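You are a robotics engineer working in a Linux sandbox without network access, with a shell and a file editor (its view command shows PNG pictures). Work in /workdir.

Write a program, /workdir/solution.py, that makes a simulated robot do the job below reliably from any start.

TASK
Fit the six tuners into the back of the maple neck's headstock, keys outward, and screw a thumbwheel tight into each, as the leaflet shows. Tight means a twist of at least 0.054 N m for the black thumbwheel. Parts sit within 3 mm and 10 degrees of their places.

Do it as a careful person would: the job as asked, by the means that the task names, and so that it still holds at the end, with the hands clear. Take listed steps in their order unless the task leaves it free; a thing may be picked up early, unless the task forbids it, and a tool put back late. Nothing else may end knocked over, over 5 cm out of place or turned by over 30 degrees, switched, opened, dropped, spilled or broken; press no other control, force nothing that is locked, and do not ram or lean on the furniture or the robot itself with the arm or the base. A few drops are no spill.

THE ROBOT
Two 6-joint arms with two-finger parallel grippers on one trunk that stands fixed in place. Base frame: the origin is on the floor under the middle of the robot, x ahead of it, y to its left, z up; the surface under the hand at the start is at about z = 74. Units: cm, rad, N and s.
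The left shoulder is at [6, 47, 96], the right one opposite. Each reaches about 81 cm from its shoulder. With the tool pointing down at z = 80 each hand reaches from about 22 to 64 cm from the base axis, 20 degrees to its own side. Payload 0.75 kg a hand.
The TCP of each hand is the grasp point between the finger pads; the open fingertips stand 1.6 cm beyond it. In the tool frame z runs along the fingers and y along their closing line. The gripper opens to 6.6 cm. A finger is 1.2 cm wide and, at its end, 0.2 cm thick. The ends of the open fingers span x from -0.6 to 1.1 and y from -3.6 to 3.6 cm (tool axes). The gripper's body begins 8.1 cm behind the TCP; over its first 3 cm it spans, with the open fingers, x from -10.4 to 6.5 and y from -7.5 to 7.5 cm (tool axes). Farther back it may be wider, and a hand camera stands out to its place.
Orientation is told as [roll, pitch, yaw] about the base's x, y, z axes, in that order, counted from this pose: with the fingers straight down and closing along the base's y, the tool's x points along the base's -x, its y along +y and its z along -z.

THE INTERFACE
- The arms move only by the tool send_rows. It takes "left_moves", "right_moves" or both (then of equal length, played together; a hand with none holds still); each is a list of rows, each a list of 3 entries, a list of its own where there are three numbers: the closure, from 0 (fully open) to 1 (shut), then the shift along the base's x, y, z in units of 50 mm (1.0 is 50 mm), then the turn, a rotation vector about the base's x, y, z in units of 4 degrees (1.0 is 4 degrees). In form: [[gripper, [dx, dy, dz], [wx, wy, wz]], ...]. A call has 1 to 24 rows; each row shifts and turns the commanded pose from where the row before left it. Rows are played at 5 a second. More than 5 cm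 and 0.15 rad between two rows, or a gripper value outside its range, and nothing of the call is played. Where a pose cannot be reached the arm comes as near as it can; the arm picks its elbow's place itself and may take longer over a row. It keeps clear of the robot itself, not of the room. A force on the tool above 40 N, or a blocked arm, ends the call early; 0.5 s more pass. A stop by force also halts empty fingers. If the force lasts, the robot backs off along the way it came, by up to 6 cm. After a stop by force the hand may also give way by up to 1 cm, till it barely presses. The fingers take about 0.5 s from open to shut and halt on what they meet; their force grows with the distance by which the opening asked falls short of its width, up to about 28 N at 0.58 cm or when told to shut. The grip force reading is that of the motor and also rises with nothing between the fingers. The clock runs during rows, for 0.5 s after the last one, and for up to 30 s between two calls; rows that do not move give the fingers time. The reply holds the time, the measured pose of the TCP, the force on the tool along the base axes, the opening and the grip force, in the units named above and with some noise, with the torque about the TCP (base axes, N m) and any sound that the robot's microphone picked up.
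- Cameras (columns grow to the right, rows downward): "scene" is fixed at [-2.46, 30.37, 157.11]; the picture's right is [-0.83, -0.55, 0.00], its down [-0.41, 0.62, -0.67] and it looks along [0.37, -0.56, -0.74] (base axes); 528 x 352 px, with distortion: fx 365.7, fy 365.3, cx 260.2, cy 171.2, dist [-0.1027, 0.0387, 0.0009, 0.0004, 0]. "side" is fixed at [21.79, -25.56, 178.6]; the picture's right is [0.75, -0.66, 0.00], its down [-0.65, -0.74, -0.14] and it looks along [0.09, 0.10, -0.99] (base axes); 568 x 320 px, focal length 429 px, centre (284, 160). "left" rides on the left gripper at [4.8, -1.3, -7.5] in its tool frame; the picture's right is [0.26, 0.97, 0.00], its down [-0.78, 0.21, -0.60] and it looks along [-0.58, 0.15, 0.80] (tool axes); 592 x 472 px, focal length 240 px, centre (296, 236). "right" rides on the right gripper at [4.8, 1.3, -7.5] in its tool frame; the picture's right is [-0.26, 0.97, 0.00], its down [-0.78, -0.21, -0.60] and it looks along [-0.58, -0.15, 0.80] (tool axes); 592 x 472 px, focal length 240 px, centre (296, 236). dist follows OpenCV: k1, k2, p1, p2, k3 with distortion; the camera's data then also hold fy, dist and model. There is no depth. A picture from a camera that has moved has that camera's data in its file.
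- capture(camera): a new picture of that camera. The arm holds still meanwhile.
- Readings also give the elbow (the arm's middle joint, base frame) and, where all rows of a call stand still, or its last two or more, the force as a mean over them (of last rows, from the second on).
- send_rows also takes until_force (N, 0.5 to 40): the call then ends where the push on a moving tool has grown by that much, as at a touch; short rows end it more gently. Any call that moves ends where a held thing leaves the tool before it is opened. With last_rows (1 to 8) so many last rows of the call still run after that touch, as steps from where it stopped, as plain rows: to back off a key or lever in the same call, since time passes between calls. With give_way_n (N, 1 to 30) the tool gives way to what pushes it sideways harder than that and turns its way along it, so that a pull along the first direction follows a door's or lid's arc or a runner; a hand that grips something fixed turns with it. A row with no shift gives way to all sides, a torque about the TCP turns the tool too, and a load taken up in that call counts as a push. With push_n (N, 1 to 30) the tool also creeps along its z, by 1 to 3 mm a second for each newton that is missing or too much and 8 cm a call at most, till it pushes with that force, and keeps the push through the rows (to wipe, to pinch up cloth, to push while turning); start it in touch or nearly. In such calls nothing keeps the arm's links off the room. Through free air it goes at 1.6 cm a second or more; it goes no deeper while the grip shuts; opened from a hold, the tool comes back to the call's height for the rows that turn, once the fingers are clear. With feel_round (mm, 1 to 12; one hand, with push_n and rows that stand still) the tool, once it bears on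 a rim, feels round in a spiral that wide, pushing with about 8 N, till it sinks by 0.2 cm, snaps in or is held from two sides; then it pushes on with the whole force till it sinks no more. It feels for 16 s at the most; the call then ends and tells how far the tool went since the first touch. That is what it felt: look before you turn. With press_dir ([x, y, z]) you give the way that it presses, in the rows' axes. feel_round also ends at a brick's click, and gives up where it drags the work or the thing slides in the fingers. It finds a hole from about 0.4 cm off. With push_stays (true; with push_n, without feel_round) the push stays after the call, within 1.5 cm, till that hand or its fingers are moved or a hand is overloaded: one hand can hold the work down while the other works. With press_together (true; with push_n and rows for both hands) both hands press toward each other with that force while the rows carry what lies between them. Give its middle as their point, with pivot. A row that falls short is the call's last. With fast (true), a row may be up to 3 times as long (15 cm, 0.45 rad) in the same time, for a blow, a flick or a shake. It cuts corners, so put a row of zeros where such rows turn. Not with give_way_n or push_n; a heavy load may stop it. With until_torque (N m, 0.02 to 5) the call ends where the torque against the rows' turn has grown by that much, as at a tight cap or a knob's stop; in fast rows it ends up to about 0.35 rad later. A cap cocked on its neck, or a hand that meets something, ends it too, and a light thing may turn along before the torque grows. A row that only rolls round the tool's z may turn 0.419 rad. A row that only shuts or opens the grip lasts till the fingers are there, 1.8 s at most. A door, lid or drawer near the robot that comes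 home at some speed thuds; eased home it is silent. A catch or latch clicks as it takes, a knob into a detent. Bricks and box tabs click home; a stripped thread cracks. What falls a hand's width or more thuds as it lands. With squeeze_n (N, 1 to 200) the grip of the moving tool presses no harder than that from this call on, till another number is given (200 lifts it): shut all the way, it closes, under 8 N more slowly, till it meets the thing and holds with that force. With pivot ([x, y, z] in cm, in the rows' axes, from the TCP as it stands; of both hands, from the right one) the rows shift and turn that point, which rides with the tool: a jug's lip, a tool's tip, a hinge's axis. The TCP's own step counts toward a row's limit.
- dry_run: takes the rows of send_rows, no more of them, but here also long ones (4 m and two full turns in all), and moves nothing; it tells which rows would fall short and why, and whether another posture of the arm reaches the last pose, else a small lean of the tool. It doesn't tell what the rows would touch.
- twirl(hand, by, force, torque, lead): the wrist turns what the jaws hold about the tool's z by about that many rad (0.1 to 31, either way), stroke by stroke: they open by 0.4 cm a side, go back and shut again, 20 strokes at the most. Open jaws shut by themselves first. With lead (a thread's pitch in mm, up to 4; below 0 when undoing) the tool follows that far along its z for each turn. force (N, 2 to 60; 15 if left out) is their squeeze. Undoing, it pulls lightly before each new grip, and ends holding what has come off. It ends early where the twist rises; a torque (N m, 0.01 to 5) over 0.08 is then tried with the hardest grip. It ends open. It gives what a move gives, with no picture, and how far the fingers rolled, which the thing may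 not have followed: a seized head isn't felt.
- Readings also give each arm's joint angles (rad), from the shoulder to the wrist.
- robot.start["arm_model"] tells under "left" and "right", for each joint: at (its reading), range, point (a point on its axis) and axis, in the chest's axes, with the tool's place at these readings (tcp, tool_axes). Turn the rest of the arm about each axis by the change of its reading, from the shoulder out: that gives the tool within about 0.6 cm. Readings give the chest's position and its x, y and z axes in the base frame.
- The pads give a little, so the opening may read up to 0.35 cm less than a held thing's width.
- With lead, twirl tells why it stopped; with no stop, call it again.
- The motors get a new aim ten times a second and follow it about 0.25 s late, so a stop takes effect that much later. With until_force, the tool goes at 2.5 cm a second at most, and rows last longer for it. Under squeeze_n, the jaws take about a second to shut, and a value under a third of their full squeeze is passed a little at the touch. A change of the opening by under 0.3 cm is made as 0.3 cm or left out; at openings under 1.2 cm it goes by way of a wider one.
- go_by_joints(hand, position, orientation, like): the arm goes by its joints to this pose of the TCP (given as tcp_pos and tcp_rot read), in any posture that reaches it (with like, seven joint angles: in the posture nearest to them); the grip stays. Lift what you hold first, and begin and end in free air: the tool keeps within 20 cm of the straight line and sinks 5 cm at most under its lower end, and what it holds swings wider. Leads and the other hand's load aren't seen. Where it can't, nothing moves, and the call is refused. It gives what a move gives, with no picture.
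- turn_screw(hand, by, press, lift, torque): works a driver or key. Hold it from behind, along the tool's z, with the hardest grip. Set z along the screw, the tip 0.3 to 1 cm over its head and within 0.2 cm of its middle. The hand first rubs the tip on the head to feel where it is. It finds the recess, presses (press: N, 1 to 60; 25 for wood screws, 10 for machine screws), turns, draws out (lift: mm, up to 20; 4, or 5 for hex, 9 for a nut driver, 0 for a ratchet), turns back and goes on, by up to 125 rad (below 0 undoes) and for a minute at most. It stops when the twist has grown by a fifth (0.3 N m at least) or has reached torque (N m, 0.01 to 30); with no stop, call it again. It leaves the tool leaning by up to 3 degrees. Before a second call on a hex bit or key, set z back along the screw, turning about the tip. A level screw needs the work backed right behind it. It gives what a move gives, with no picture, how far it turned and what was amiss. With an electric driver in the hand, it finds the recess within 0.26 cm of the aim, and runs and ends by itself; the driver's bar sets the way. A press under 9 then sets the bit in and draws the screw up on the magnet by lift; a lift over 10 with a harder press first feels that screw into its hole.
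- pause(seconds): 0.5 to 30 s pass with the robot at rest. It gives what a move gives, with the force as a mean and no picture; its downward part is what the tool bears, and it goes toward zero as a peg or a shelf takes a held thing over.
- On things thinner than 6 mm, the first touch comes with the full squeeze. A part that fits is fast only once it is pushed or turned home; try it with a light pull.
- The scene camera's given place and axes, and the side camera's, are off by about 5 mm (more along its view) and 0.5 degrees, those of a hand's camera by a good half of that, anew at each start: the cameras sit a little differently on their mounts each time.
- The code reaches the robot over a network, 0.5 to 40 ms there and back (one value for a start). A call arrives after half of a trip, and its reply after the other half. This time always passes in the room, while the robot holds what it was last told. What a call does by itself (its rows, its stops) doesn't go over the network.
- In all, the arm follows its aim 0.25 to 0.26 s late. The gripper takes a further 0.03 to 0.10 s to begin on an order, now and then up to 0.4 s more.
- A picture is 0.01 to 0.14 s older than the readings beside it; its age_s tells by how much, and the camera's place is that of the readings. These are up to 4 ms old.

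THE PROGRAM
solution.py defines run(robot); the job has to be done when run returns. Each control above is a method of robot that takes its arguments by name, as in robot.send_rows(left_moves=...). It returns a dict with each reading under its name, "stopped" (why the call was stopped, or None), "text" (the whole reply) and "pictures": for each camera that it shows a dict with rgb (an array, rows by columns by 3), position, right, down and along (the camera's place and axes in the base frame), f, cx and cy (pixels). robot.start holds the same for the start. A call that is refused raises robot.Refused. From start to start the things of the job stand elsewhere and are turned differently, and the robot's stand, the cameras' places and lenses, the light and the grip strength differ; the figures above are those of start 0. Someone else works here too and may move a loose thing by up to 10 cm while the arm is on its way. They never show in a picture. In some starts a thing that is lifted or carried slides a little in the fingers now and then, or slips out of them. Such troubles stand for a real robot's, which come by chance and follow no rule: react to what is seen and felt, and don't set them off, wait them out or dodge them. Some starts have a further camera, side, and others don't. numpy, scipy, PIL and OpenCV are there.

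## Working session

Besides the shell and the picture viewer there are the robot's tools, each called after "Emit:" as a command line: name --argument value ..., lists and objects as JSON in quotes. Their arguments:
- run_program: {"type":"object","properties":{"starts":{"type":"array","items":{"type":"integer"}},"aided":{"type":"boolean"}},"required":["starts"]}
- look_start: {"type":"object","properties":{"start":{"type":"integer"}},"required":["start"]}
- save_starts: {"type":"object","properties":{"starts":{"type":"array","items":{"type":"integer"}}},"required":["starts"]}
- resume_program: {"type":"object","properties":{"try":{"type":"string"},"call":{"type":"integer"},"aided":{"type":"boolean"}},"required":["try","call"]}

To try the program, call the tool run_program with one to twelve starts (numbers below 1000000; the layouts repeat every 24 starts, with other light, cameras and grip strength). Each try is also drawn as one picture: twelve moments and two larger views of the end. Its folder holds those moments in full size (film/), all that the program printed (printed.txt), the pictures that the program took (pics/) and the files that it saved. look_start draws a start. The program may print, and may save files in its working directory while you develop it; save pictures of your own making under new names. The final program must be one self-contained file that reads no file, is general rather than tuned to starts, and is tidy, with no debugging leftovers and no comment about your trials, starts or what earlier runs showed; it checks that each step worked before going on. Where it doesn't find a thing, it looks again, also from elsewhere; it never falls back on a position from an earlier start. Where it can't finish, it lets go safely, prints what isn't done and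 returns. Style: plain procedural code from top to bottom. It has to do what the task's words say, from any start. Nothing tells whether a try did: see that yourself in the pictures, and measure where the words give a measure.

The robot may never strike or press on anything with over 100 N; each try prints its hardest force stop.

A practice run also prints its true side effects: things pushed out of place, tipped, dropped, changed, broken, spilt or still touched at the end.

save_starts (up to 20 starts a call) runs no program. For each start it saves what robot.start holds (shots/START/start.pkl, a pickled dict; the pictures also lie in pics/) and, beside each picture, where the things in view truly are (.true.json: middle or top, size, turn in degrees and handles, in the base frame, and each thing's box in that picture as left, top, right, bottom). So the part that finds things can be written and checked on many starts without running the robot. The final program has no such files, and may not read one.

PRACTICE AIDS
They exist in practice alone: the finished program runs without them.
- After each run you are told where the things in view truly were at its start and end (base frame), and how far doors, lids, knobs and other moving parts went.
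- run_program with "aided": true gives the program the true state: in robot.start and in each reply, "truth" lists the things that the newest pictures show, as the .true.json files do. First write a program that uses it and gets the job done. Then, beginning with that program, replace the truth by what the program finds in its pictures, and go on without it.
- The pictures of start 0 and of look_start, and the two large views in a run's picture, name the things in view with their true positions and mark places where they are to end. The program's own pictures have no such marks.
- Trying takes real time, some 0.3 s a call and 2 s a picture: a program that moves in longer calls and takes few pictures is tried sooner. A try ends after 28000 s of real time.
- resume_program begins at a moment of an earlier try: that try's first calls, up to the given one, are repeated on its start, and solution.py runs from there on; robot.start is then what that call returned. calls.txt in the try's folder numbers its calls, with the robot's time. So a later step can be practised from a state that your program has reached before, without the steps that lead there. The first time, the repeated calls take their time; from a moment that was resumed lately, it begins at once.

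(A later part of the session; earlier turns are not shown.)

```bash
cd /workdir; ls; cmp final_v12.py sol.py && echo same; wc -l final_v12.py; cp final_v12.py solution.py; cmp solution.py runs/063_start432/solution.py && echo "solution = tried version"
```

```text
an.sh
b.sh
carres.pkl
carries.pkl
dk.pkl
e1.py
e10.py
e11.py
e12.py
e13.py
e14.py
e15.py
e16.py
e17.py
e18.py
e19.py
e2.py
e20.py
e21.py
e22.py
e23.py
e24.py
e25.py
e26.py
e27.py
e28.py
e29.py
e3.py
e30.py
e31.py
e32.py
e4.py
e40.py
e41.py
e5.py
e6.py
e7.py
e8.py
e9.py
ed.py
final_v12.py
g_031.pkl
g_045.pkl
holds.pkl
hovers.pkl
lg.sh
lib0.py
lib1.py
lib1_old.py
list.py
mk.py
mod0.py
mont.py
names.py
o1.txt
o2.txt
off.py
out.txt
p1.py
p10.py
p11.py
p12.py
p2.py
p3.py
p4.py
pics
rev.pkl
rev2.pkl
rs.py
runs
seat.pkl
seat2.pkl
sh.py
sheet.py
shots
sight.pkl
sm.sh
sol.py
solution.py
src
src_v1
src_v10
src_v11
src_v12
src_v2
src_v3
src_v4
src_v5
src_v6
src_v7
src_v8
src_v9
st_031.pkl
st_045.pkl
st_049.pkl
start0
steps.pkl
strokes.pkl
t1.py
t10.py
t100.py
t101.py
t102.py
t103.py
t104.py
t105.py
t106.py
t107.py
t11.py
t110.py
t111.py
t112.py
t113.py
t114.py
t115.py
t116.py
t117.py
t118.py
t119.py
t120.py
t121.py
t122.py
t123.py
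t2.py
t20.py
t21.py
t22.py
t23.py
t24.py
t25.py
t26.py
t27.py
t28.py
t29.py
t3.py
t30.py
t31.py
t32.py
t33.py
t34.py
t4.py
t40.py
t41.py
t42.py
t43.py
t44.py
t45.py
t46.py
t47.py
t48.py
t49.py
t5.py
t50.py
t51.py
t52.py
t53.py
t54.py
t55.py
t56.py
t57.py
t58.py
t6.py
t60.py
t61.py
t62.py
t63.py
t64.py
t65.py
t66.py
t67.py
t68.py
t69.py
t7.py
t70.py
t71.py
t72.py
t73.py
t74.py
t75.py
t76.py
t77.py
t78.py
t79.py
t8.py
t80.py
t81.py
t82.py
t83.py
t84.py
t85.py
t86.py
t87.py
t9.py
t90.py
t91.py
t92.py
t93.py
t94.py
t95.py
t96.py
t97.py
t98.py
v
vis0.py
same
1853 final_v12.py
solution = tried version
```

```bash
cd /workdir; wc -l src/*.py; cat src/g_look.py
```

```text
    83 src/a_head.py
   298 src/b_arm.py
   222 src/c_cam.py
   112 src/d_parts.py
   287 src/e_find.py
   228 src/f_plan.py
   151 src/g_look.py
   472 src/h_work.py
    27 src/x1.py
    10 src/x10.py
     7 src/x11.py
    13 src/x12.py
     8 src/x13.py
    46 src/x14.py
     8 src/x15.py
     8 src/x16.py
     6 src/x17.py
    24 src/x18.py
    23 src/x19.py
    11 src/x2.py
     8 src/x20.py
     9 src/x3.py
    23 src/x4.py
    11 src/x5.py
     6 src/x6.py
    14 src/x7.py
    21 src/x8.py
    30 src/x9.py
   101 src/z_dev.py
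  2267 total


# ---------------------------------------------------------------- looking about

def find_headstock(arm):
    """Search the bench for the headstock, and calibrate the arm on it. None if it isn't seen."""
    for x, y in [(x, y) for y in (-8, -22, 4, -36) for x in (52, 63, 42)]:
        view = look_at(arm, np.array([x, y, FACE_Z]), 20)
        if arm.mount is arm.given_mount:
            calibrate_mount(arm, [view])
            place_view(arm, view)
        sighting = camera_over_headstock(view)
        if sighting is None:
            continue
        middle = np.r_[(view.position - view.axes @ sighting[1].T @ sighting[0])[:2], FACE_Z]
        views = [view] + [look_at(arm, middle, distance, swing, lean) for swing, lean, distance in CALIBRATION_VIEWS]
        sightings = [(view, sighting) for view, sighting in zip(views, map(camera_over_headstock, views)) if sighting]
        if len(sightings) > 3:
            return calibrate(arm, sightings)
    return None


def survey(arm, bench):
    """Look over the mat for the blocks and the loose parts; from the second time on, also from other sides."""
    swing, columns = (0, 25, -25)[bench.surveys % 3], (4, -10, -25)[bench.surveys == 0:]
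    bench.surveys += 1
    views = [look_at(arm, np.r_[bench.head.point[:2] + [x, y], TABLE_Z], 27, swing, 8)
             for k, y in enumerate((14, 4, -6, -17, -29, -42)) for x in columns[::(-1) ** k]]
    bench.blocks, bench.loose = find_blocks(views, bench.head), []
    note_parts(views, bench)


def look_round(arm, target):
    """Close views of a place from three sides, the nearest side first."""
    order = 1 if (arm.point - target) @ about_z(np.radians(bearing(arm, target)))[:, 1] + arm.q[3] < 0 else -1
    return [look_at(arm, target, distance, swing, lean) for swing, lean, distance in CLOSE_VIEWS[::order]]


def inspect(arm, bench, part):
    """Look closely at a loose part and its neighbours. Returns it as now seen, or None if it is gone."""
    spot = middle_of(part)
    views, kinds = look_round(arm, spot), ["wheel"] if part.kind == "wheel" else ["treble", "bass"]
    seen = identify(views, spot, guesses_on(level_under(bench, spot, 0.2), kinds))
    others = [other for other in bench.loose if other is not part]
    for other in others:
        if sum(sees(view, middle_of(other)[None])[0] for view in views) > 1:
            again = fit_part(other, views)
            if belief(again) > 0.75:
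                other.point, other.rot = again.point, again.rot
    if belief(seen) < 0.66:
        bench.loose = others
        return None
    seen = fit_part(seen, views)
    bench.loose = [other for other in others if not overlap(other, seen)] + [seen]
    note_parts(views, bench)
    return seen


def track_neck(bench, views):
    """Follow the neck, which may slide along its cradle, by its holes or by the tuners in it."""
    seats = [tuner_seat(bench, hole) for hole in range(6) if bench.tuners[hole]]

    def refit(slide, some):
        return [fit_part(new_part(seat.kind, seat.point + slide * bench.head.rot[:, 1], seat.rot, True), views)
                for seat in some]

    if seats:
        slide = 0
        if np.median([tuner.score for tuner in refit(0, seats)]) < 0.5:
            slide = max(np.arange(-2, 2.1, 0.4), key=lambda slide: sum(tuner.score for tuner in refit(slide, seats)))
        shifts = [tuner.point - seat.point for tuner, seat in zip(refit(slide, seats), seats) if tuner.score > 0.45]
    else:
        shifts = [view.position - bench.head.rot @ sighting[0] - bench.head.point
                  for view, sighting in zip(views, map(camera_over_headstock, views)) if sighting]
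    shift = np.median(shifts, axis=0) * [1, 1, 0] if shifts else np.zeros(3)
    if np.linalg.norm(shift) > 0.12:
        for thing in [bench.head] + fitted_parts(bench):
            thing.point = thing.point + shift


def is_seated(seat, tuner):
    off, askew = tuner.point - seat.point, np.degrees(turn_vector(tuner.rot @ seat.rot.T))
    return (tuner.score > 0.42 and np.linalg.norm(off[:2]) < 0.45 and -0.35 < off[2] < 0.2
            and np.linalg.norm(askew[:2]) < 6 and abs(askew[2]) < 9)


def twist_from(seat, tuner):
    return turn_vector(tuner.rot @ seat.rot.T)[2]


def tuner_in(seat, views):
    """The best fit of a tuner that is home in its seat, or rests on its pin just beside the pin's hole."""
    home = fit_part(seat, views)
    on_pin = [fit_part(hanging(twisted(seat, twist), *TUNER_HUNG[0]), views) for twist in (-0.17, 0.17, 0.34)]
    return max([home] + on_pin, key=lambda tuner: tuner.score + 0.05 * (tuner is home))


def tuner_astray(seat, views, has_wheel):
    """The best fit of a tuner that hangs in a seat's hole, turned any way, or lies over it."""
    if has_wheel:
        return identify(views, middle_of(seat), [hanging(seat, *TUNER_HUNG[0])], 0.25)
    guesses = guesses_on(FACE_Z, [seat.kind])
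    hung = identify(views, middle_of(seat), [guess for guess in guesses if guess.sunk], 0.25)
    other = identify(views, middle_of(seat), guesses)
    return other if other.score > hung.score + 0.08 else hung


def is_empty(seat, views):
    """Whether a view shows the whole rim of a seat's hole."""
    circles = [circle_through(on_level(view, rim, FACE_Z)) for view in views for rim in hole_rims(view)]
    return any(np.linalg.norm(circle - [*seat.point[:2], HOLE_RADII[0]]) < 0.35 for circle in circles)


def looks_black(wheel, views):
    """Whether a thumbwheel's top is dark in most views, as a bare chrome dome is not."""
    top = wheel.point + cone((0.65, 0.8), (0.3, 0.8))
    return np.median([np.percentile(sample(view.rgb, project(view, top)).max(1), 80)
                      / np.percentile(view.rgb[:360].max(2), 75) for view in views]) < 0.55


def wheel_on(tuner, views):
    """The thumbwheel that stands in a tuner, or None."""
    guesses = [new_part("wheel", tuner.point + height * UP, np.eye(3), True) for height in (1.4, 1.7, 2.0)]
    wheel = max((fit_part(guess, views, (0.15, 0.15, 0.3, 0.05, 0.05, 0.05)) for guess in guesses), key=belief)
    off = wheel.point - tuner.point
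    in_place = np.linalg.norm(off[:2]) < 0.25 and 1.1 < off[2] < 2.05
    return wheel if in_place and wheel.score > 0.45 and looks_black(wheel, views) else None


def review(arm, bench, hole):
    """Look closely at a hole of the headstock, and note what is in it and what lies about."""
    views = look_round(arm, bench.head.point + bench.head.rot @ POST_HOLES[hole] * 0.7 + UP)
    track_neck(bench, views)
    seat = tuner_seat(bench, hole)
    tuner = tuner_in(seat, views)
    wheel = wheel_on(tuner, views) if bench.tuners[hole] or any(bench.entered) else None
    if not is_seated(seat, tuner) or tuner.score < 0.6:
        other = tuner_astray(seat, views, wheel is not None)
        tuner = other if other.score > tuner.score + 0.04 else tuner
    if angle_between(tuner.rot, seat.rot) > 0.17:
        wheel = None
    empty = wheel is None and is_empty(seat, views)
    seated = wheel is not None or (not empty and is_seated(seat, tuner))
    bench.tuners[hole], bench.wheels[hole] = tuner if seated else None, wheel
    if wheel is None:
        bench.turns[hole] = 0
    bench.loose = [part for part in bench.loose if not overlap(part, seat)]
    neighbours = [part for part in fitted_parts(bench) if np.linalg.norm((part.point - tuner.point)[:2]) < 2.5]
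    if not seated and not empty and not neighbours:
        bench.loose.append(tuner)
    note_parts(views, bench)
```

```bash
cd /workdir; cat src/a_head.py src/d_parts.py src/e_find.py
```

```text
"""Fit six tuners into a guitar headstock and screw a thumbwheel tight into each.

The right arm does the work, leaning its hand where the headstock lies beyond its
upright reach. Everything is found with the right hand's camera. Lengths are in cm.
"""
from types import SimpleNamespace

import cv2
import numpy as np
from scipy import ndimage
from scipy.optimize import least_squares
from scipy.spatial.transform import Rotation

UP = np.array([0.0, 0.0, 1.0])
TOOL_DOWN = np.diag([-1.0, 1.0, -1.0])

# The arm: links, joint limits, and the lever from each joint to the fingertips.
ELBOW_OFFSET, UPPER_ARM, FOREARM, HAND = 5.955, 30.0, 30.0, 19.97
REACH = 60.2
JOINT_MIN = np.array([-2.9, -1.7, 0.1, -2.95, -1.75, -2.95])
JOINT_MAX = np.array([2.9, 1.22, 3.0, 2.95, 2.1, 2.95])
JOINT_LEVER = np.array([60, 60, 35, 12, 21, 3])

# The hand. Its poses are those of the pinch point, just inside the fingertips.
PINCH = np.array([0.3, 0.0, 1.2])
FULL_OPENING = 6.6
# Sections of a finger in the tool frame: z, least x, greatest x, thickness.
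FINGER = np.array([[1.62, -0.19, 0.79, 0.4], [-0.9, -1.12, 1.3, 1.46], [-3.2, -2.0, 1.95, 2.0],
                   [-4.4, -2.45, 3.0, 2.1], [-6.2, -2.8, 3.0, 2.1]])
# Grids of x, y and z that outline the rest: rail, camera (twice), rear bracket (twice) and motor.
HAND_BODY = (((-2.3, 2.5), np.linspace(-7.5, 7.5, 7), (-8.1,)), ((5.7,), (0.3, 2.3), (-7.4,)),
             ((6.5,), (0.3, 2.3), (-8.5,)), ((-10.4,), (-3, -1, 1, 3), (-9.8,)),
             ((-12,), (-3, -1, 1, 3), (-12.3,)), ((-4, 3.3), (-3, 0, 3), (-10.5, -14, -18)))

# The headstock, in its own frame: x across, y toward the tip, z up from its back.
TABLE_Z = 74.0
FACE_Z = TABLE_Z + 4.6
POST_HOLES = np.array([[2.7 * side, 4.0 * k, 0] for side in (1, -1) for k in (-1, 0, 1)])
PIN_HOLES = POST_HOLES + np.outer(np.sign(POST_HOLES[:, 0]), [0.8, 0, 0]) + [0, 1.05, 0]
ALL_HOLES = np.vstack([POST_HOLES, PIN_HOLES])
HOLE_RADII = np.repeat([0.493, 0.17], 6)
WALL_Y = -56
# Boxes in the same frame, as middle, half size and the level of the top: the table, the headstock,
# the neck, its cradle's board and two pairs of cheeks, the leaflet, the next bench's tools and the wall.
FIXTURES = (((0, 0), (99, 99), TABLE_Z), ((0, 0.8), (4.4, 8.8), FACE_Z), ((0, -33), (2.7, 25), FACE_Z + 0.3),
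            ((0, -24), (4.4, 33), TABLE_Z + 1), ((0, -16.7), (4, 1.8), TABLE_Z + 3.8),
            ((0, -53), (4.5, 3), TABLE_Z + 3.8), ((34, 0), (20, 60), 105), ((0, 39), (60, 20), FACE_Z + 1.5),
            ((0, WALL_Y - 20), (99, 20), 200))
STAND_X, STAND_Z = 19, 84.5

# The blocks that the parts come in: half length and width, and the level of the top.
BLOCKS = (((8.25, 4), TABLE_Z + 3.2), ((6.6, 4), TABLE_Z + 1.6))
KINDS = ["treble", "bass", "wheel"]
COUNTS = {"treble": 3, "bass": 3, "wheel": 6}
# The leaflet's order, far side first; on each side the hole farthest from the arm comes first.
ORDER = (2, 1, 0, 5, 4, 3)

# Heights of a thumbwheel's middle over its tuner's seat: the stem entered, and screwed home.
WHEEL_ENTERED, WHEEL_HOME = 1.7, 1.4
# Its thread is three turns long; fingers that turn on past the stop slip at over twice the twist asked for.
NEAR_STOP, PAST_STOP = 2.4, 3.7
# The share of a turn that each stroke loses to the give of the pads and the tuner.
STROKE_PLAY = 0.004

# Choosing grips: the most lean in degrees, how much wider than a part the fingers open.
MOST_LEAN = 67
TAKE_GAP, RELEASE_GAP, STROKE_GAP = 1.2, 0.7, 1.1
# A grip across the gear box's corner: its width, and the skew (rad) at which it doesn't tend to turn the tuner.
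CORNER_WIDTH, CORNER_SKEW = 2.38, 0.48
STOPOVER_COST = 3
# How far from the shoulder the arm still works easily, and how far the neck may creep out beyond that.
EASY_REACH, MOST_CREEP = 76, 0.45
PUSH_LENGTH = 5
# The soft arm presses when it is aimed beyond what it touches: how far, and how much inward.
STROKE_PRESS, SEATING_PRESS, PRESS_SLANT = 0.8, 1.6, 0.25
# Where to aim at a hole, try after try: outward and sideways from its middle.
AIMS = ((0, 0), (-0.15, 0), (-0.25, -0.12), (0, 0.15))
MOST_SETBACKS = 25
SQUEEZE, LIGHT_SQUEEZE = {"treble": 200, "bass": 200, "wheel": 18}, 10

# Views of one place, as swing from the arm's own heading, lean and distance.
CALIBRATION_VIEWS = ((0, 0, 13), (-40, 20, 13), (-42, 45, 14), (0, 45, 14), (45, 45, 14), (40, 15, 14), (0, 25, 20))
CLOSE_VIEWS = ((42, 25, 13), (0, -5, 13), (-42, 25, 13))


# ---------------------------------------------------------------- the parts' shapes

def cone(*rings, middle=(0, 0)):
    """Corner points of a round piece along z, from pairs of radius and height."""
    angles = np.linspace(0, 2 * np.pi, 24, endpoint=False)
    return np.vstack([np.c_[middle[0] + r * np.cos(angles), middle[1] + r * np.sin(angles), np.full(24, z)]
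                      for r, z in rings])


def rounded_box(low, high, radius):
    ways = np.array([way for way in np.ndindex(5, 5, 5) if way != (2, 2, 2)]) - 2.0
    ways = ways[(ways != 0).all(1) | (np.abs(ways).max(1) == 2)]
    corners = [np.where(ways + tie > 0, np.subtract(high, radius), np.add(low, radius))
               for tie in np.array(list(np.ndindex(2, 2, 2))) - 0.5]
    return np.unique(np.vstack([corner + radius * unit(ways) for corner in corners]), axis=0)


def tuner_pieces(side):
    """Key, drum, gear box, collar, shaft, bushing, post and pin. The origin is the middle of the
    face that rests on the wood; z points to the dome, and y to the key on the treble side."""
    pieces = [rounded_box([-1.84, 2.3, 0.13], [-0.02, 3.9, 0.83], 0.32),
              cone((0.94, 0), (0.94, 1.02), (0.37, 1.4)),
              rounded_box([-1.32, -0.72, 0], [-0.6, 1.45, 0.92], 0.1),
              cone((0.37, 1.45), (0.37, 1.7), middle=(-0.93, 0.48))[:, [0, 2, 1]],
              cone((0.19, 1.7), (0.19, 2.3), middle=(-0.93, 0.48))[:, [0, 2, 1]],
              cone((0.47, 0), (0.47, -0.87)),
              cone((0.26, 0), (0.26, -2.55)),
              cone((0.12, 0), (0.12, -0.37), middle=(-1.03, 0.82))]
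    return [piece * [1, side, 1] for piece in pieces]


PIECES = {"treble": tuner_pieces(1), "bass": tuner_pieces(-1),
          "wheel": [cone((0.93, 0.14), (0.93, 0.75), (0.85, 0.8)), cone((0.19, 0.14), (0.19, -0.8))]}
# The directions of their own that point upward when parts lie loose.
TUNER_RESTS = [(0.987, 0.163, 0), (0.92, 0.115, 0.39), (-0.965, -0.26, 0), (-0.93, -0.28, 0.25),
               (0.07, -0.13, -0.99), (0.5, 0.045, -0.865), (-0.49, -0.21, -0.84), (0.35, 0.935, 0),
               (0, -0.63, 0.78)]
# Height and turn vector of a treble tuner that hangs in a hole: on its pin, half way in, or on its bushing.
TUNER_HUNG = [(0.15, (0.1, 0.125, 0)), (0.55, (-0.3, 0, 0)), (0.9, (0, 0, 0))]
# Where and which way a fingertip can push a tuner round in its hole: on its key, shaft or gear box.
TWIST_PUSHES = np.array([[(-0.02, 3.1, 0.5), (-1, 0, 0)], [(-1.84, 3.1, 0.5), (1, 0, 0)],
                         [(-0.74, 1.9, 0.5), (-1, 0, 0)], [(-1.32, 1.2, 0.5), (1, 0, 0)],
                         [(-0.95, -0.72, 0.5), (0, 1, 0)]])
RESTS = {"treble": TUNER_RESTS, "bass": TUNER_RESTS, "wheel": [(0, 0, 1), (1, 0, 0), (0.76, 0, 0.65), (0, 0, -1)]}
STOPOVER_RESTS = {"treble": TUNER_RESTS[0:3:2], "bass": TUNER_RESTS[0:3:2], "wheel": RESTS["wheel"][1:3]}


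def new_part(kind, point, rot, sunk=False, score=0.0):
    """A part at a pose; a sunk one has its post or stem hidden in a hole."""
    return SimpleNamespace(kind=kind, point=np.array(point, float), rot=rot, sunk=sunk, score=score, hole=None)


def twisted(part, angle):
    return new_part(part.kind, part.point, about_z(angle) @ part.rot, part.sunk)


def shown_pieces(part):
    return PIECES[part.kind][:(1 if part.kind == "wheel" else 5) if part.sunk else None]


def middle_of(part):
    return part.point + part.rot @ [0, 0, 0.45]


def resting(kind, up, level):
    """A part that lies on a level with this direction of its own upward."""
    up = unit(np.multiply(up, [1, -1 if kind == "bass" else 1, 1.0]))
    rot = Rotation.align_vectors([UP], [up])[0].as_matrix()
    return new_part(kind, [0, 0, level - (np.vstack(PIECES[kind]) @ up).min()], rot)


def hanging(home, height, tilt):
    """A tuner that hangs in a hole, above the pose that it would have if it were home."""
    tilt = np.multiply(tilt, [-1 if home.kind == "bass" else 1, 1, 1])
    return new_part(home.kind, home.point + height * UP, home.rot @ turn(tilt), sunk=True)


def across(along):
    """Two axes square to a direction, and that direction, as columns."""
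    along = unit(along)
    right = unit(np.cross(along, np.eye(3)[np.abs(along).argmin()]))
    return np.transpose([right, np.cross(along, right), along])


def outline(pieces, eye, spacing):
    """Points on the outline of convex pieces as seen from an eye, and their outward normals."""
    axes = across(-eye)

    def flat(points):
        local = (points - eye) @ axes
        return local[:, :2] / local[:, 2:] * np.linalg.norm(eye)

    hulls, points, normals, owners = [], [], [], []
    for k, piece in enumerate(pieces):
        corners = piece[cv2.convexHull(np.float32(flat(piece)), returnPoints=False)[:, 0]]
        corners = np.vstack([corners, corners[:1]])
        hulls.append(flat(corners))
        lengths = np.r_[0, np.cumsum(np.linalg.norm(np.diff(hulls[k], axis=0), axis=1))]
        marks = np.arange(spacing / 2, lengths[-1], spacing)
        edge = np.searchsorted(lengths, marks) - 1
        ways = corners[edge + 1] - corners[edge]
        points.append(corners[edge] + ways * ((marks - lengths[edge]) / np.diff(lengths)[edge])[:, None])
        normals.append(unit(np.cross(ways, points[k] - eye)))
        owners += [k] * len(marks)
    points, normals, owners = np.vstack(points), np.vstack(normals), np.array(owners)
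    beside, free = flat(points + 0.12 * normals), np.ones(len(points), bool)
    for k, hull in enumerate(hulls):
        ways, gaps = np.diff(hull, axis=0), beside[:, None] - hull[:-1]
        free &= (owners == k) | (ways[:, 0] * gaps[..., 1] < ways[:, 1] * gaps[..., 0]).any(1)
    return points[free], normals[free]


# ---------------------------------------------------------------- finding parts in pictures

EYES = Rotation.random(400, random_state=0).apply(UP)
OUTLINES = {}


def rough_outlines(part):
    """Outlines of 48 points each, as seen from all of the directions in EYES."""
    if (part.kind, part.sunk) not in OUTLINES:
        rings = [np.hstack(outline(shown_pieces(part), 20 * eye, 0.08)) for eye in EYES]
        OUTLINES[part.kind, part.sunk] = np.array(
            [ring[np.linspace(0, len(ring) - 1, 48).astype(int)] for ring in rings])
    return OUTLINES[part.kind, part.sunk]


def sees(view, points):
    near = np.linalg.norm(points - view.position, axis=-1) < 36
    return near & (sample(view.free, project(view, points)) > 0.9)


def edge_patch(view, middle):
    """For 16 directions, where near a place an edge has a calm background beyond it; 10 px a cm."""
    axes = across(middle - view.position)
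    grid = np.dstack(np.meshgrid(*2 * [np.arange(-140, 140) / 20 + 0.025]))
    pixels = project(view, middle + grid @ axes[:, :2].T)
    tone = cv2.resize(sample(view.tone, pixels), (140, 140), interpolation=cv2.INTER_AREA)
    free = sample(view.free, pixels[::2, ::2]) > 0.9
    dx, dy = cv2.Sobel(tone, -1, 1, 0) / 8, cv2.Sobel(tone, -1, 0, 1) / 8
    xx, xy, yy = (dx * dx).sum(2), (dx * dy).sum(2), (dy * dy).sum(2)
    busy = cv2.blur(np.sqrt(xx + yy), (3, 3))
    maps = []
    for angle in np.arange(16) * np.pi / 8:
        c, s = float(np.cos(angle)), float(np.sin(angle))
        square = np.maximum(c * c * xx + 2 * c * s * xy + s * s * yy, 0)
        beyond = cv2.warpAffine(busy, np.array([[1, 0, -3.5 * c], [0, 1, -3.5 * s]]), (140, 140), borderValue=1)
        edge = np.sqrt(square) / (np.sqrt(square) + 0.07 + 1.5 * beyond) * (square / (xx + yy + 1e-9)) ** 4
        edge = cv2.GaussianBlur(cv2.dilate(edge * free, np.ones((3, 3), np.uint8)), (0, 0), 0.8)
        maps.append(np.where(free, edge, 0.25))
    return axes, np.float32(maps)


def search(views, spot, guesses, span):
    """Slide and turn each guess about a spot to where it fits roughly best; the best come first."""
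    steps = np.arange(-span, span + 0.01, 0.25)
    shifts = np.array([[x, y, 0] for x in steps for y in steps])
    patches = [(view, *edge_patch(view, spot)) for view in views]
    found = []
    for guess in guesses:
        round_part = guess.kind == "wheel" and abs(guess.rot[2, 2]) > 0.99
        rots = np.array([about_z(yaw) @ guess.rot for yaw in np.radians(np.arange(1 if round_part else 36) * 10)])
        origins = np.c_[spot[:2] - (rots @ [0, 0, 0.45])[:, :2], np.full(len(rots), guess.point[2])]
        score = 0
        for view, axes, maps in patches:
            rings = rough_outlines(guess)[((view.position - spot) @ rots @ EYES.T).argmax(1)]
            local = (rings[..., :3] @ rots.transpose(0, 2, 1) + origins[:, None] - view.position) @ axes
            normals = rings[..., 3:] @ rots.transpose(0, 2, 1) @ axes
            pixels = local[..., :2] / local[..., 2:] * np.linalg.norm(spot - view.position) * 10 + 69.5
            way = np.round(np.arctan2(normals[..., 1], normals[..., 0]) * 8 / np.pi) % 16
            index = (way * 140 * 140 + pixels.round() @ [1, 140]).astype(np.int32)
            moves = ((shifts @ axes[:, :2] * 10).round() @ [1, 140]).astype(np.int32)
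            score = score + maps.take(index[..., None] + moves, mode="clip").mean(1) / len(views)
        k, j = np.unravel_index(score.argmax(), score.shape)
        found.append(new_part(guess.kind, origins[k] + shifts[j], rots[k], guess.sunk, score[k, j]))
    return sorted(found, key=lambda part: -part.score)


def nearest_edges(view, points, normals, reach):
    """How far along each normal a likely outline lies within reach, how likely it is, and if it shows."""
    slant = np.linalg.norm(project(view, points + 0.01 * normals) - project(view, points), axis=1) / 0.01 + 1e-3
    count = int(reach * np.median(slant) / 0.5) + 2
    steps = np.arange(-count - 4, count + 10) * 0.5 / slant[:, None]
    line = project(view, points[:, None] + steps[..., None] * normals[:, None])
    steep = 2 * np.linalg.norm(ndimage.gaussian_filter1d(sample(view.tone, line), 1, axis=1, order=1), axis=2)
    beyond = np.roll(ndimage.uniform_filter1d(steep, 5, axis=1), -7, axis=1)
    likely = steep / (steep + 0.04 + 1.5 * beyond) * (steep == ndimage.maximum_filter1d(steep, 5, axis=1))
    near = (likely * np.exp(-(steps / (reach + 0.5 / slant[:, None])) ** 2))[:, 4:-9]
    rows, best = np.arange(len(points)), near.argmax(1) + 4
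    a, b, c = (steep[rows, best + k] for k in (-1, 0, 1))
    offset = steps[rows, best] + np.clip(0.5 * (a - c) / np.minimum(a - 2 * b + c, -1e-6), -1, 1) * 0.5 / slant
    return offset, likely[rows, best], (sample(view.free, line[:, count + 2:count + 9:3]) > 0.9).all(1)


def fit_part(part, views, slack=(0.5, 0.5, 0.2, 0.1, 0.1, 0.2), axes=np.eye(3)):
    """Move a part till its outline lies on the views' edges.

    Slack is how far it may shift along and turn about the axes. The score is the share
    of the outline that edges bear out, less something for the slack used.
    """
    point, rot, change = part.point, part.rot, np.zeros(6)
    hold = (0.15 / np.array(slack)) ** 2
    for reach in (0.35, 0.25, 0.18, 0.12, 0.1):
        rows, offsets, weights = [], [], []
        for view in views:
            points, normals = outline(shown_pieces(part), (view.position - point) @ rot,
                                      0.1 if part.kind == "wheel" else 0.14)
            points, normals = points @ rot.T, normals @ rot.T
            offset, likely, shows = nearest_edges(view, point + points, normals, reach)
            rows.append(np.c_[normals @ axes, np.cross(points, normals) @ axes][shows])
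            offsets.append(offset[shows])
            weights.append(np.clip((likely[shows] - 0.2) / 0.35, 0, 1))
        rows, offsets, weights = np.vstack(rows), np.concatenate(offsets), np.concatenate(weights)
        step = np.zeros(6)
        for _ in range(4):
            weight = weights / (1 + ((offsets - rows @ step) / (0.5 * reach)) ** 2) ** 2
            step = np.linalg.solve(rows.T * weight @ rows + np.diag(hold), rows.T * weight @ offsets - hold * change)
        point, rot, change = point + axes @ step[:3], turn(axes @ step[3:]) @ rot, change + step
    score = (weights * np.exp(-((offsets - rows @ step) / 0.1) ** 2)).sum() / max(len(weights), 20)
    return new_part(part.kind, point, rot, part.sunk, score - 0.02 * np.linalg.norm(change / slack))


def cornerness(view):
    if view.corners is None:
        gray = view.tone.mean(2)
        dx, dy = cv2.Sobel(gray, -1, 1, 0) / 8, cv2.Sobel(gray, -1, 0, 1) / 8
        a, b, c = (cv2.GaussianBlur(product, (0, 0), 4) for product in (dx * dx, dx * dy, dy * dy))
        view.corners = np.sqrt(np.maximum((a + c) / 2 - np.hypot((a - c) / 2, b), 0))
    return view.corners


def mean_over(views, images, points):
    """The mean of the views' images at points, and the number of views that see each."""
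    seen = np.array([sees(view, points) for view in views])
    values = np.array([sample(image, project(view, points)) for view, image in zip(views, images)])
    return (values * seen).sum(0) / np.maximum(seen.sum(0), 1), seen.sum(0)


def busy_spots(views, points):
    """Those of a grid of points at which all views show fine detail, and how much."""
    mean, count = mean_over(views, [np.log(cornerness(view) + 0.005) for view in views], points)
    detail = ndimage.gaussian_filter(np.exp(mean) * (count > 1), 1.5)
    peaks = (detail == ndimage.maximum_filter(detail, 7)) & (detail > 0.018)
    return list(zip(points[peaks], detail[peaks]))


def woodiness(view):
    """1 where a pixel has the warm colour of wood, -1 where it has the mat's green, else nearly 0."""
    red, green, blue = np.log(view.rgb + 8).transpose(2, 0, 1)
    mat = (green - red > 0.15) & (view.free > 0)
    wood = red - blue > 0.5 + (np.median((red - blue)[mat]) if mat.any() else 0)
    return np.float32(np.where(wood, 1, np.where(mat, -1, -0.3)))


# ---------------------------------------------------------------- the bench

def prism(middle, top, half=(0, 0), yaw=0.0, radius=0.0):
    """An upright obstacle: a rectangle, widened by a radius, up to a height."""
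    return np.array([middle[0], middle[1], yaw, half[0], half[1], radius, top])


def beside(prisms, points):
    """The level distances from points (..., 3) to the prisms' sides, as (..., prisms)."""
    x, y, yaw, half_x, half_y, radius, _ = np.float32(prisms).T
    dx, dy = points[..., :1] - x, points[..., 1:2] - y
    u = np.abs(dx * np.cos(yaw) + dy * np.sin(yaw)) - half_x
    v = np.abs(dy * np.cos(yaw) - dx * np.sin(yaw)) - half_y
    return np.hypot(np.maximum(u, 0), np.maximum(v, 0)) + np.minimum(np.maximum(u, v), 0) - radius


def bench_grid(head, z):
    x, y = np.meshgrid(np.arange(-29.5, 11, 0.25), np.arange(-58, 21, 0.25), indexing="ij")
    return np.dstack([x + head.point[0], y + head.point[1], np.full(x.shape, z)])


def fixed_prisms(head):
    """What stands fixed round the headstock, and the robot's stand."""
    yaw = turn_vector(head.rot)[2]
    return [prism(head.point + head.rot @ [x, y, 0], top, half, yaw)
            for (x, y), half, top in FIXTURES] + [prism((0, 0), STAND_Z, (STAND_X, 99))]


def match_block(points, votes, half):
    """The place and yaw at which a rectangle matches a grid of votes best."""
    cells = np.dstack(np.meshgrid(*2 * [np.arange(-11, 11.1, 0.25)], indexing="ij"))
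    options = []
    for yaw in np.radians(np.arange(0, 180, 2)):
        gap = beside([prism((0, 0), 0, half, yaw)], cells)[..., 0]
        pattern = np.clip(-gap / 0.2, -1, 1) * np.clip(2 - np.abs(gap) * 1.5, 0.2 * (gap < 0), 1)
        match = cv2.filter2D(np.float32(votes), -1, pattern / np.abs(pattern).sum(), borderType=cv2.BORDER_CONSTANT)
        middle = points.reshape(-1, 3)[match.argmax()]
        options.append((match.max(), prism(middle, middle[2], half, yaw)))
    return max(options, key=lambda option: option[0])


def find_blocks(views, head):
    """The two wooden blocks that the parts came in, as prisms."""
    images, options = [woodiness(view) for view in views], []
    grids = [bench_grid(head, top) for _, top in BLOCKS]
    votes = [mean_over(views, images, points)[0] for points in grids]
    for order in ((0, 1), (1, 0)):
        total, blocks = 0, []
        for k in order:
            free = beside(blocks + fixed_prisms(head)[1:], grids[k]).min(-1) > 0.5
            match, block = match_block(grids[k], votes[k] * free, BLOCKS[k][0])
            total, blocks = total + match, blocks + [block] * int(match > 0.3)
        options.append((total, blocks))
    return max(options, key=lambda option: option[0])[1]


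def guesses_on(level, kinds):
    """The ways in which parts can lie on a level, or stand in a hole there."""
    guesses = [resting(kind, up, level) for kind in kinds for up in RESTS[kind]]
    if level > TABLE_Z:
        homes = [new_part(kind, [0, 0, level], np.eye(3), sunk=True) for kind in kinds]
        guesses += homes + [hanging(home, *way) for home in homes if home.kind != "wheel" for way in TUNER_HUNG]
    return guesses


def belief(part):
    """A fit's score, weighed: chrome outlines score lower, and wheels mostly stand upright."""
    return part.score + (0.12 if part.kind != "wheel" else 0.04 * (part.rot[2, 2] > 0.95))


def identify(views, spot, guesses, span=1.25):
    """The guess that the views bear out best near a spot."""
    views = sorted((view for view in views if sees(view, spot[None])[0]),
                   key=lambda view: np.linalg.norm(view.position - spot))[:4]
    if len(views) < 2:
        return new_part("wheel", spot, np.eye(3))
    rough = search(views, spot, guesses, span)
    tried = [part for part in rough if part.kind == "wheel"][:5] + [part for part in rough if part.kind != "wheel"][:5]
    return max((fit_part(part, views) for part in tried if part.score > 0.25), key=belief, default=rough[0])


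def part_prisms(part):
    prisms = []
    for piece in shown_pieces(part):
        points = part.point + piece @ part.rot.T
        middle, size, angle = cv2.minAreaRect(np.float32(points[:, :2]))
        radius = min(size) * (0.2 if len(piece) > 100 else 0.45)
        prisms.append(prism(middle, points[:, 2].max(), np.divide(size, 2) - radius, np.radians(angle), radius))
    return prisms


def overlap(part, other):
    middles = np.array([part.point + part.rot @ piece.mean(0) for piece in shown_pieces(part)[:2]])
    return beside(part_prisms(other), middles).min() < 0.35


def find_parts(views, bench):
    """The tuners and thumbwheels, not yet known, that the views show on the mat, the blocks and the headstock."""
    fixed, known, found = fixed_prisms(bench.head), bench.loose + fitted_parts(bench), []
    standing = fixed[2:] + [one for part in known for one in part_prisms(part)]
    kinds = [kind for kind in KINDS if still_loose(bench, kind)]
    for support in fixed[:2] + bench.blocks:
        taken = [one for one in standing if one[-1] > support[-1]]
        for spot, detail in busy_spots(views, bench_grid(bench.head, support[-1] + 1)):
            level = level_under(bench, spot, 0.5 if support[-1] > TABLE_Z else 0.2)
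            if kinds and level == support[-1] and beside([support], spot) < 0.5 and beside(taken, spot).min() > 0.3:
                part = identify(views, spot, guesses_on(level, kinds if detail > 0.05 else ["wheel"]))
                # The headstock's holes and edges bear out a false guess more easily.
                if belief(part) > (0.73 if level == FACE_Z else 0.56):
                    found.append(part)
    parts = []
    for part in sorted(found, key=belief, reverse=True):
        if not any(overlap(part, other) for other in parts + known):
            parts.append(part)
    return parts


def note_parts(views, bench):
    """Add what the views show to the loose parts, and forget doubtful ones beyond the number that there are."""
    parts, bench.loose = sorted(bench.loose + find_parts(views, bench), key=belief, reverse=True), []
    for kind in KINDS:
        count = still_loose(bench, kind)
        bench.loose += [part for k, part in enumerate(part for part in parts if part.kind == kind)
                        if k < count or (count and belief(part) > 0.7)]


def still_loose(bench, kind):
    return COUNTS[kind] - sum(part.kind == kind for part in fitted_parts(bench))


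def level_under(bench, point, margin=0):
    """The top of what a part would rest on there."""
    supports = np.array(fixed_prisms(bench.head)[:2] + bench.blocks)
    return supports[beside(supports, point) < margin, -1].max()


def fitted_parts(bench):
    return [part for part in bench.tuners + bench.wheels if part is not None]


def obstacles(bench, *but):
    parts = [part for part in bench.loose + fitted_parts(bench) if not any(part is other for other in but)]
    return np.array(fixed_prisms(bench.head) + bench.blocks + [one for part in parts for one in part_prisms(part)])
```

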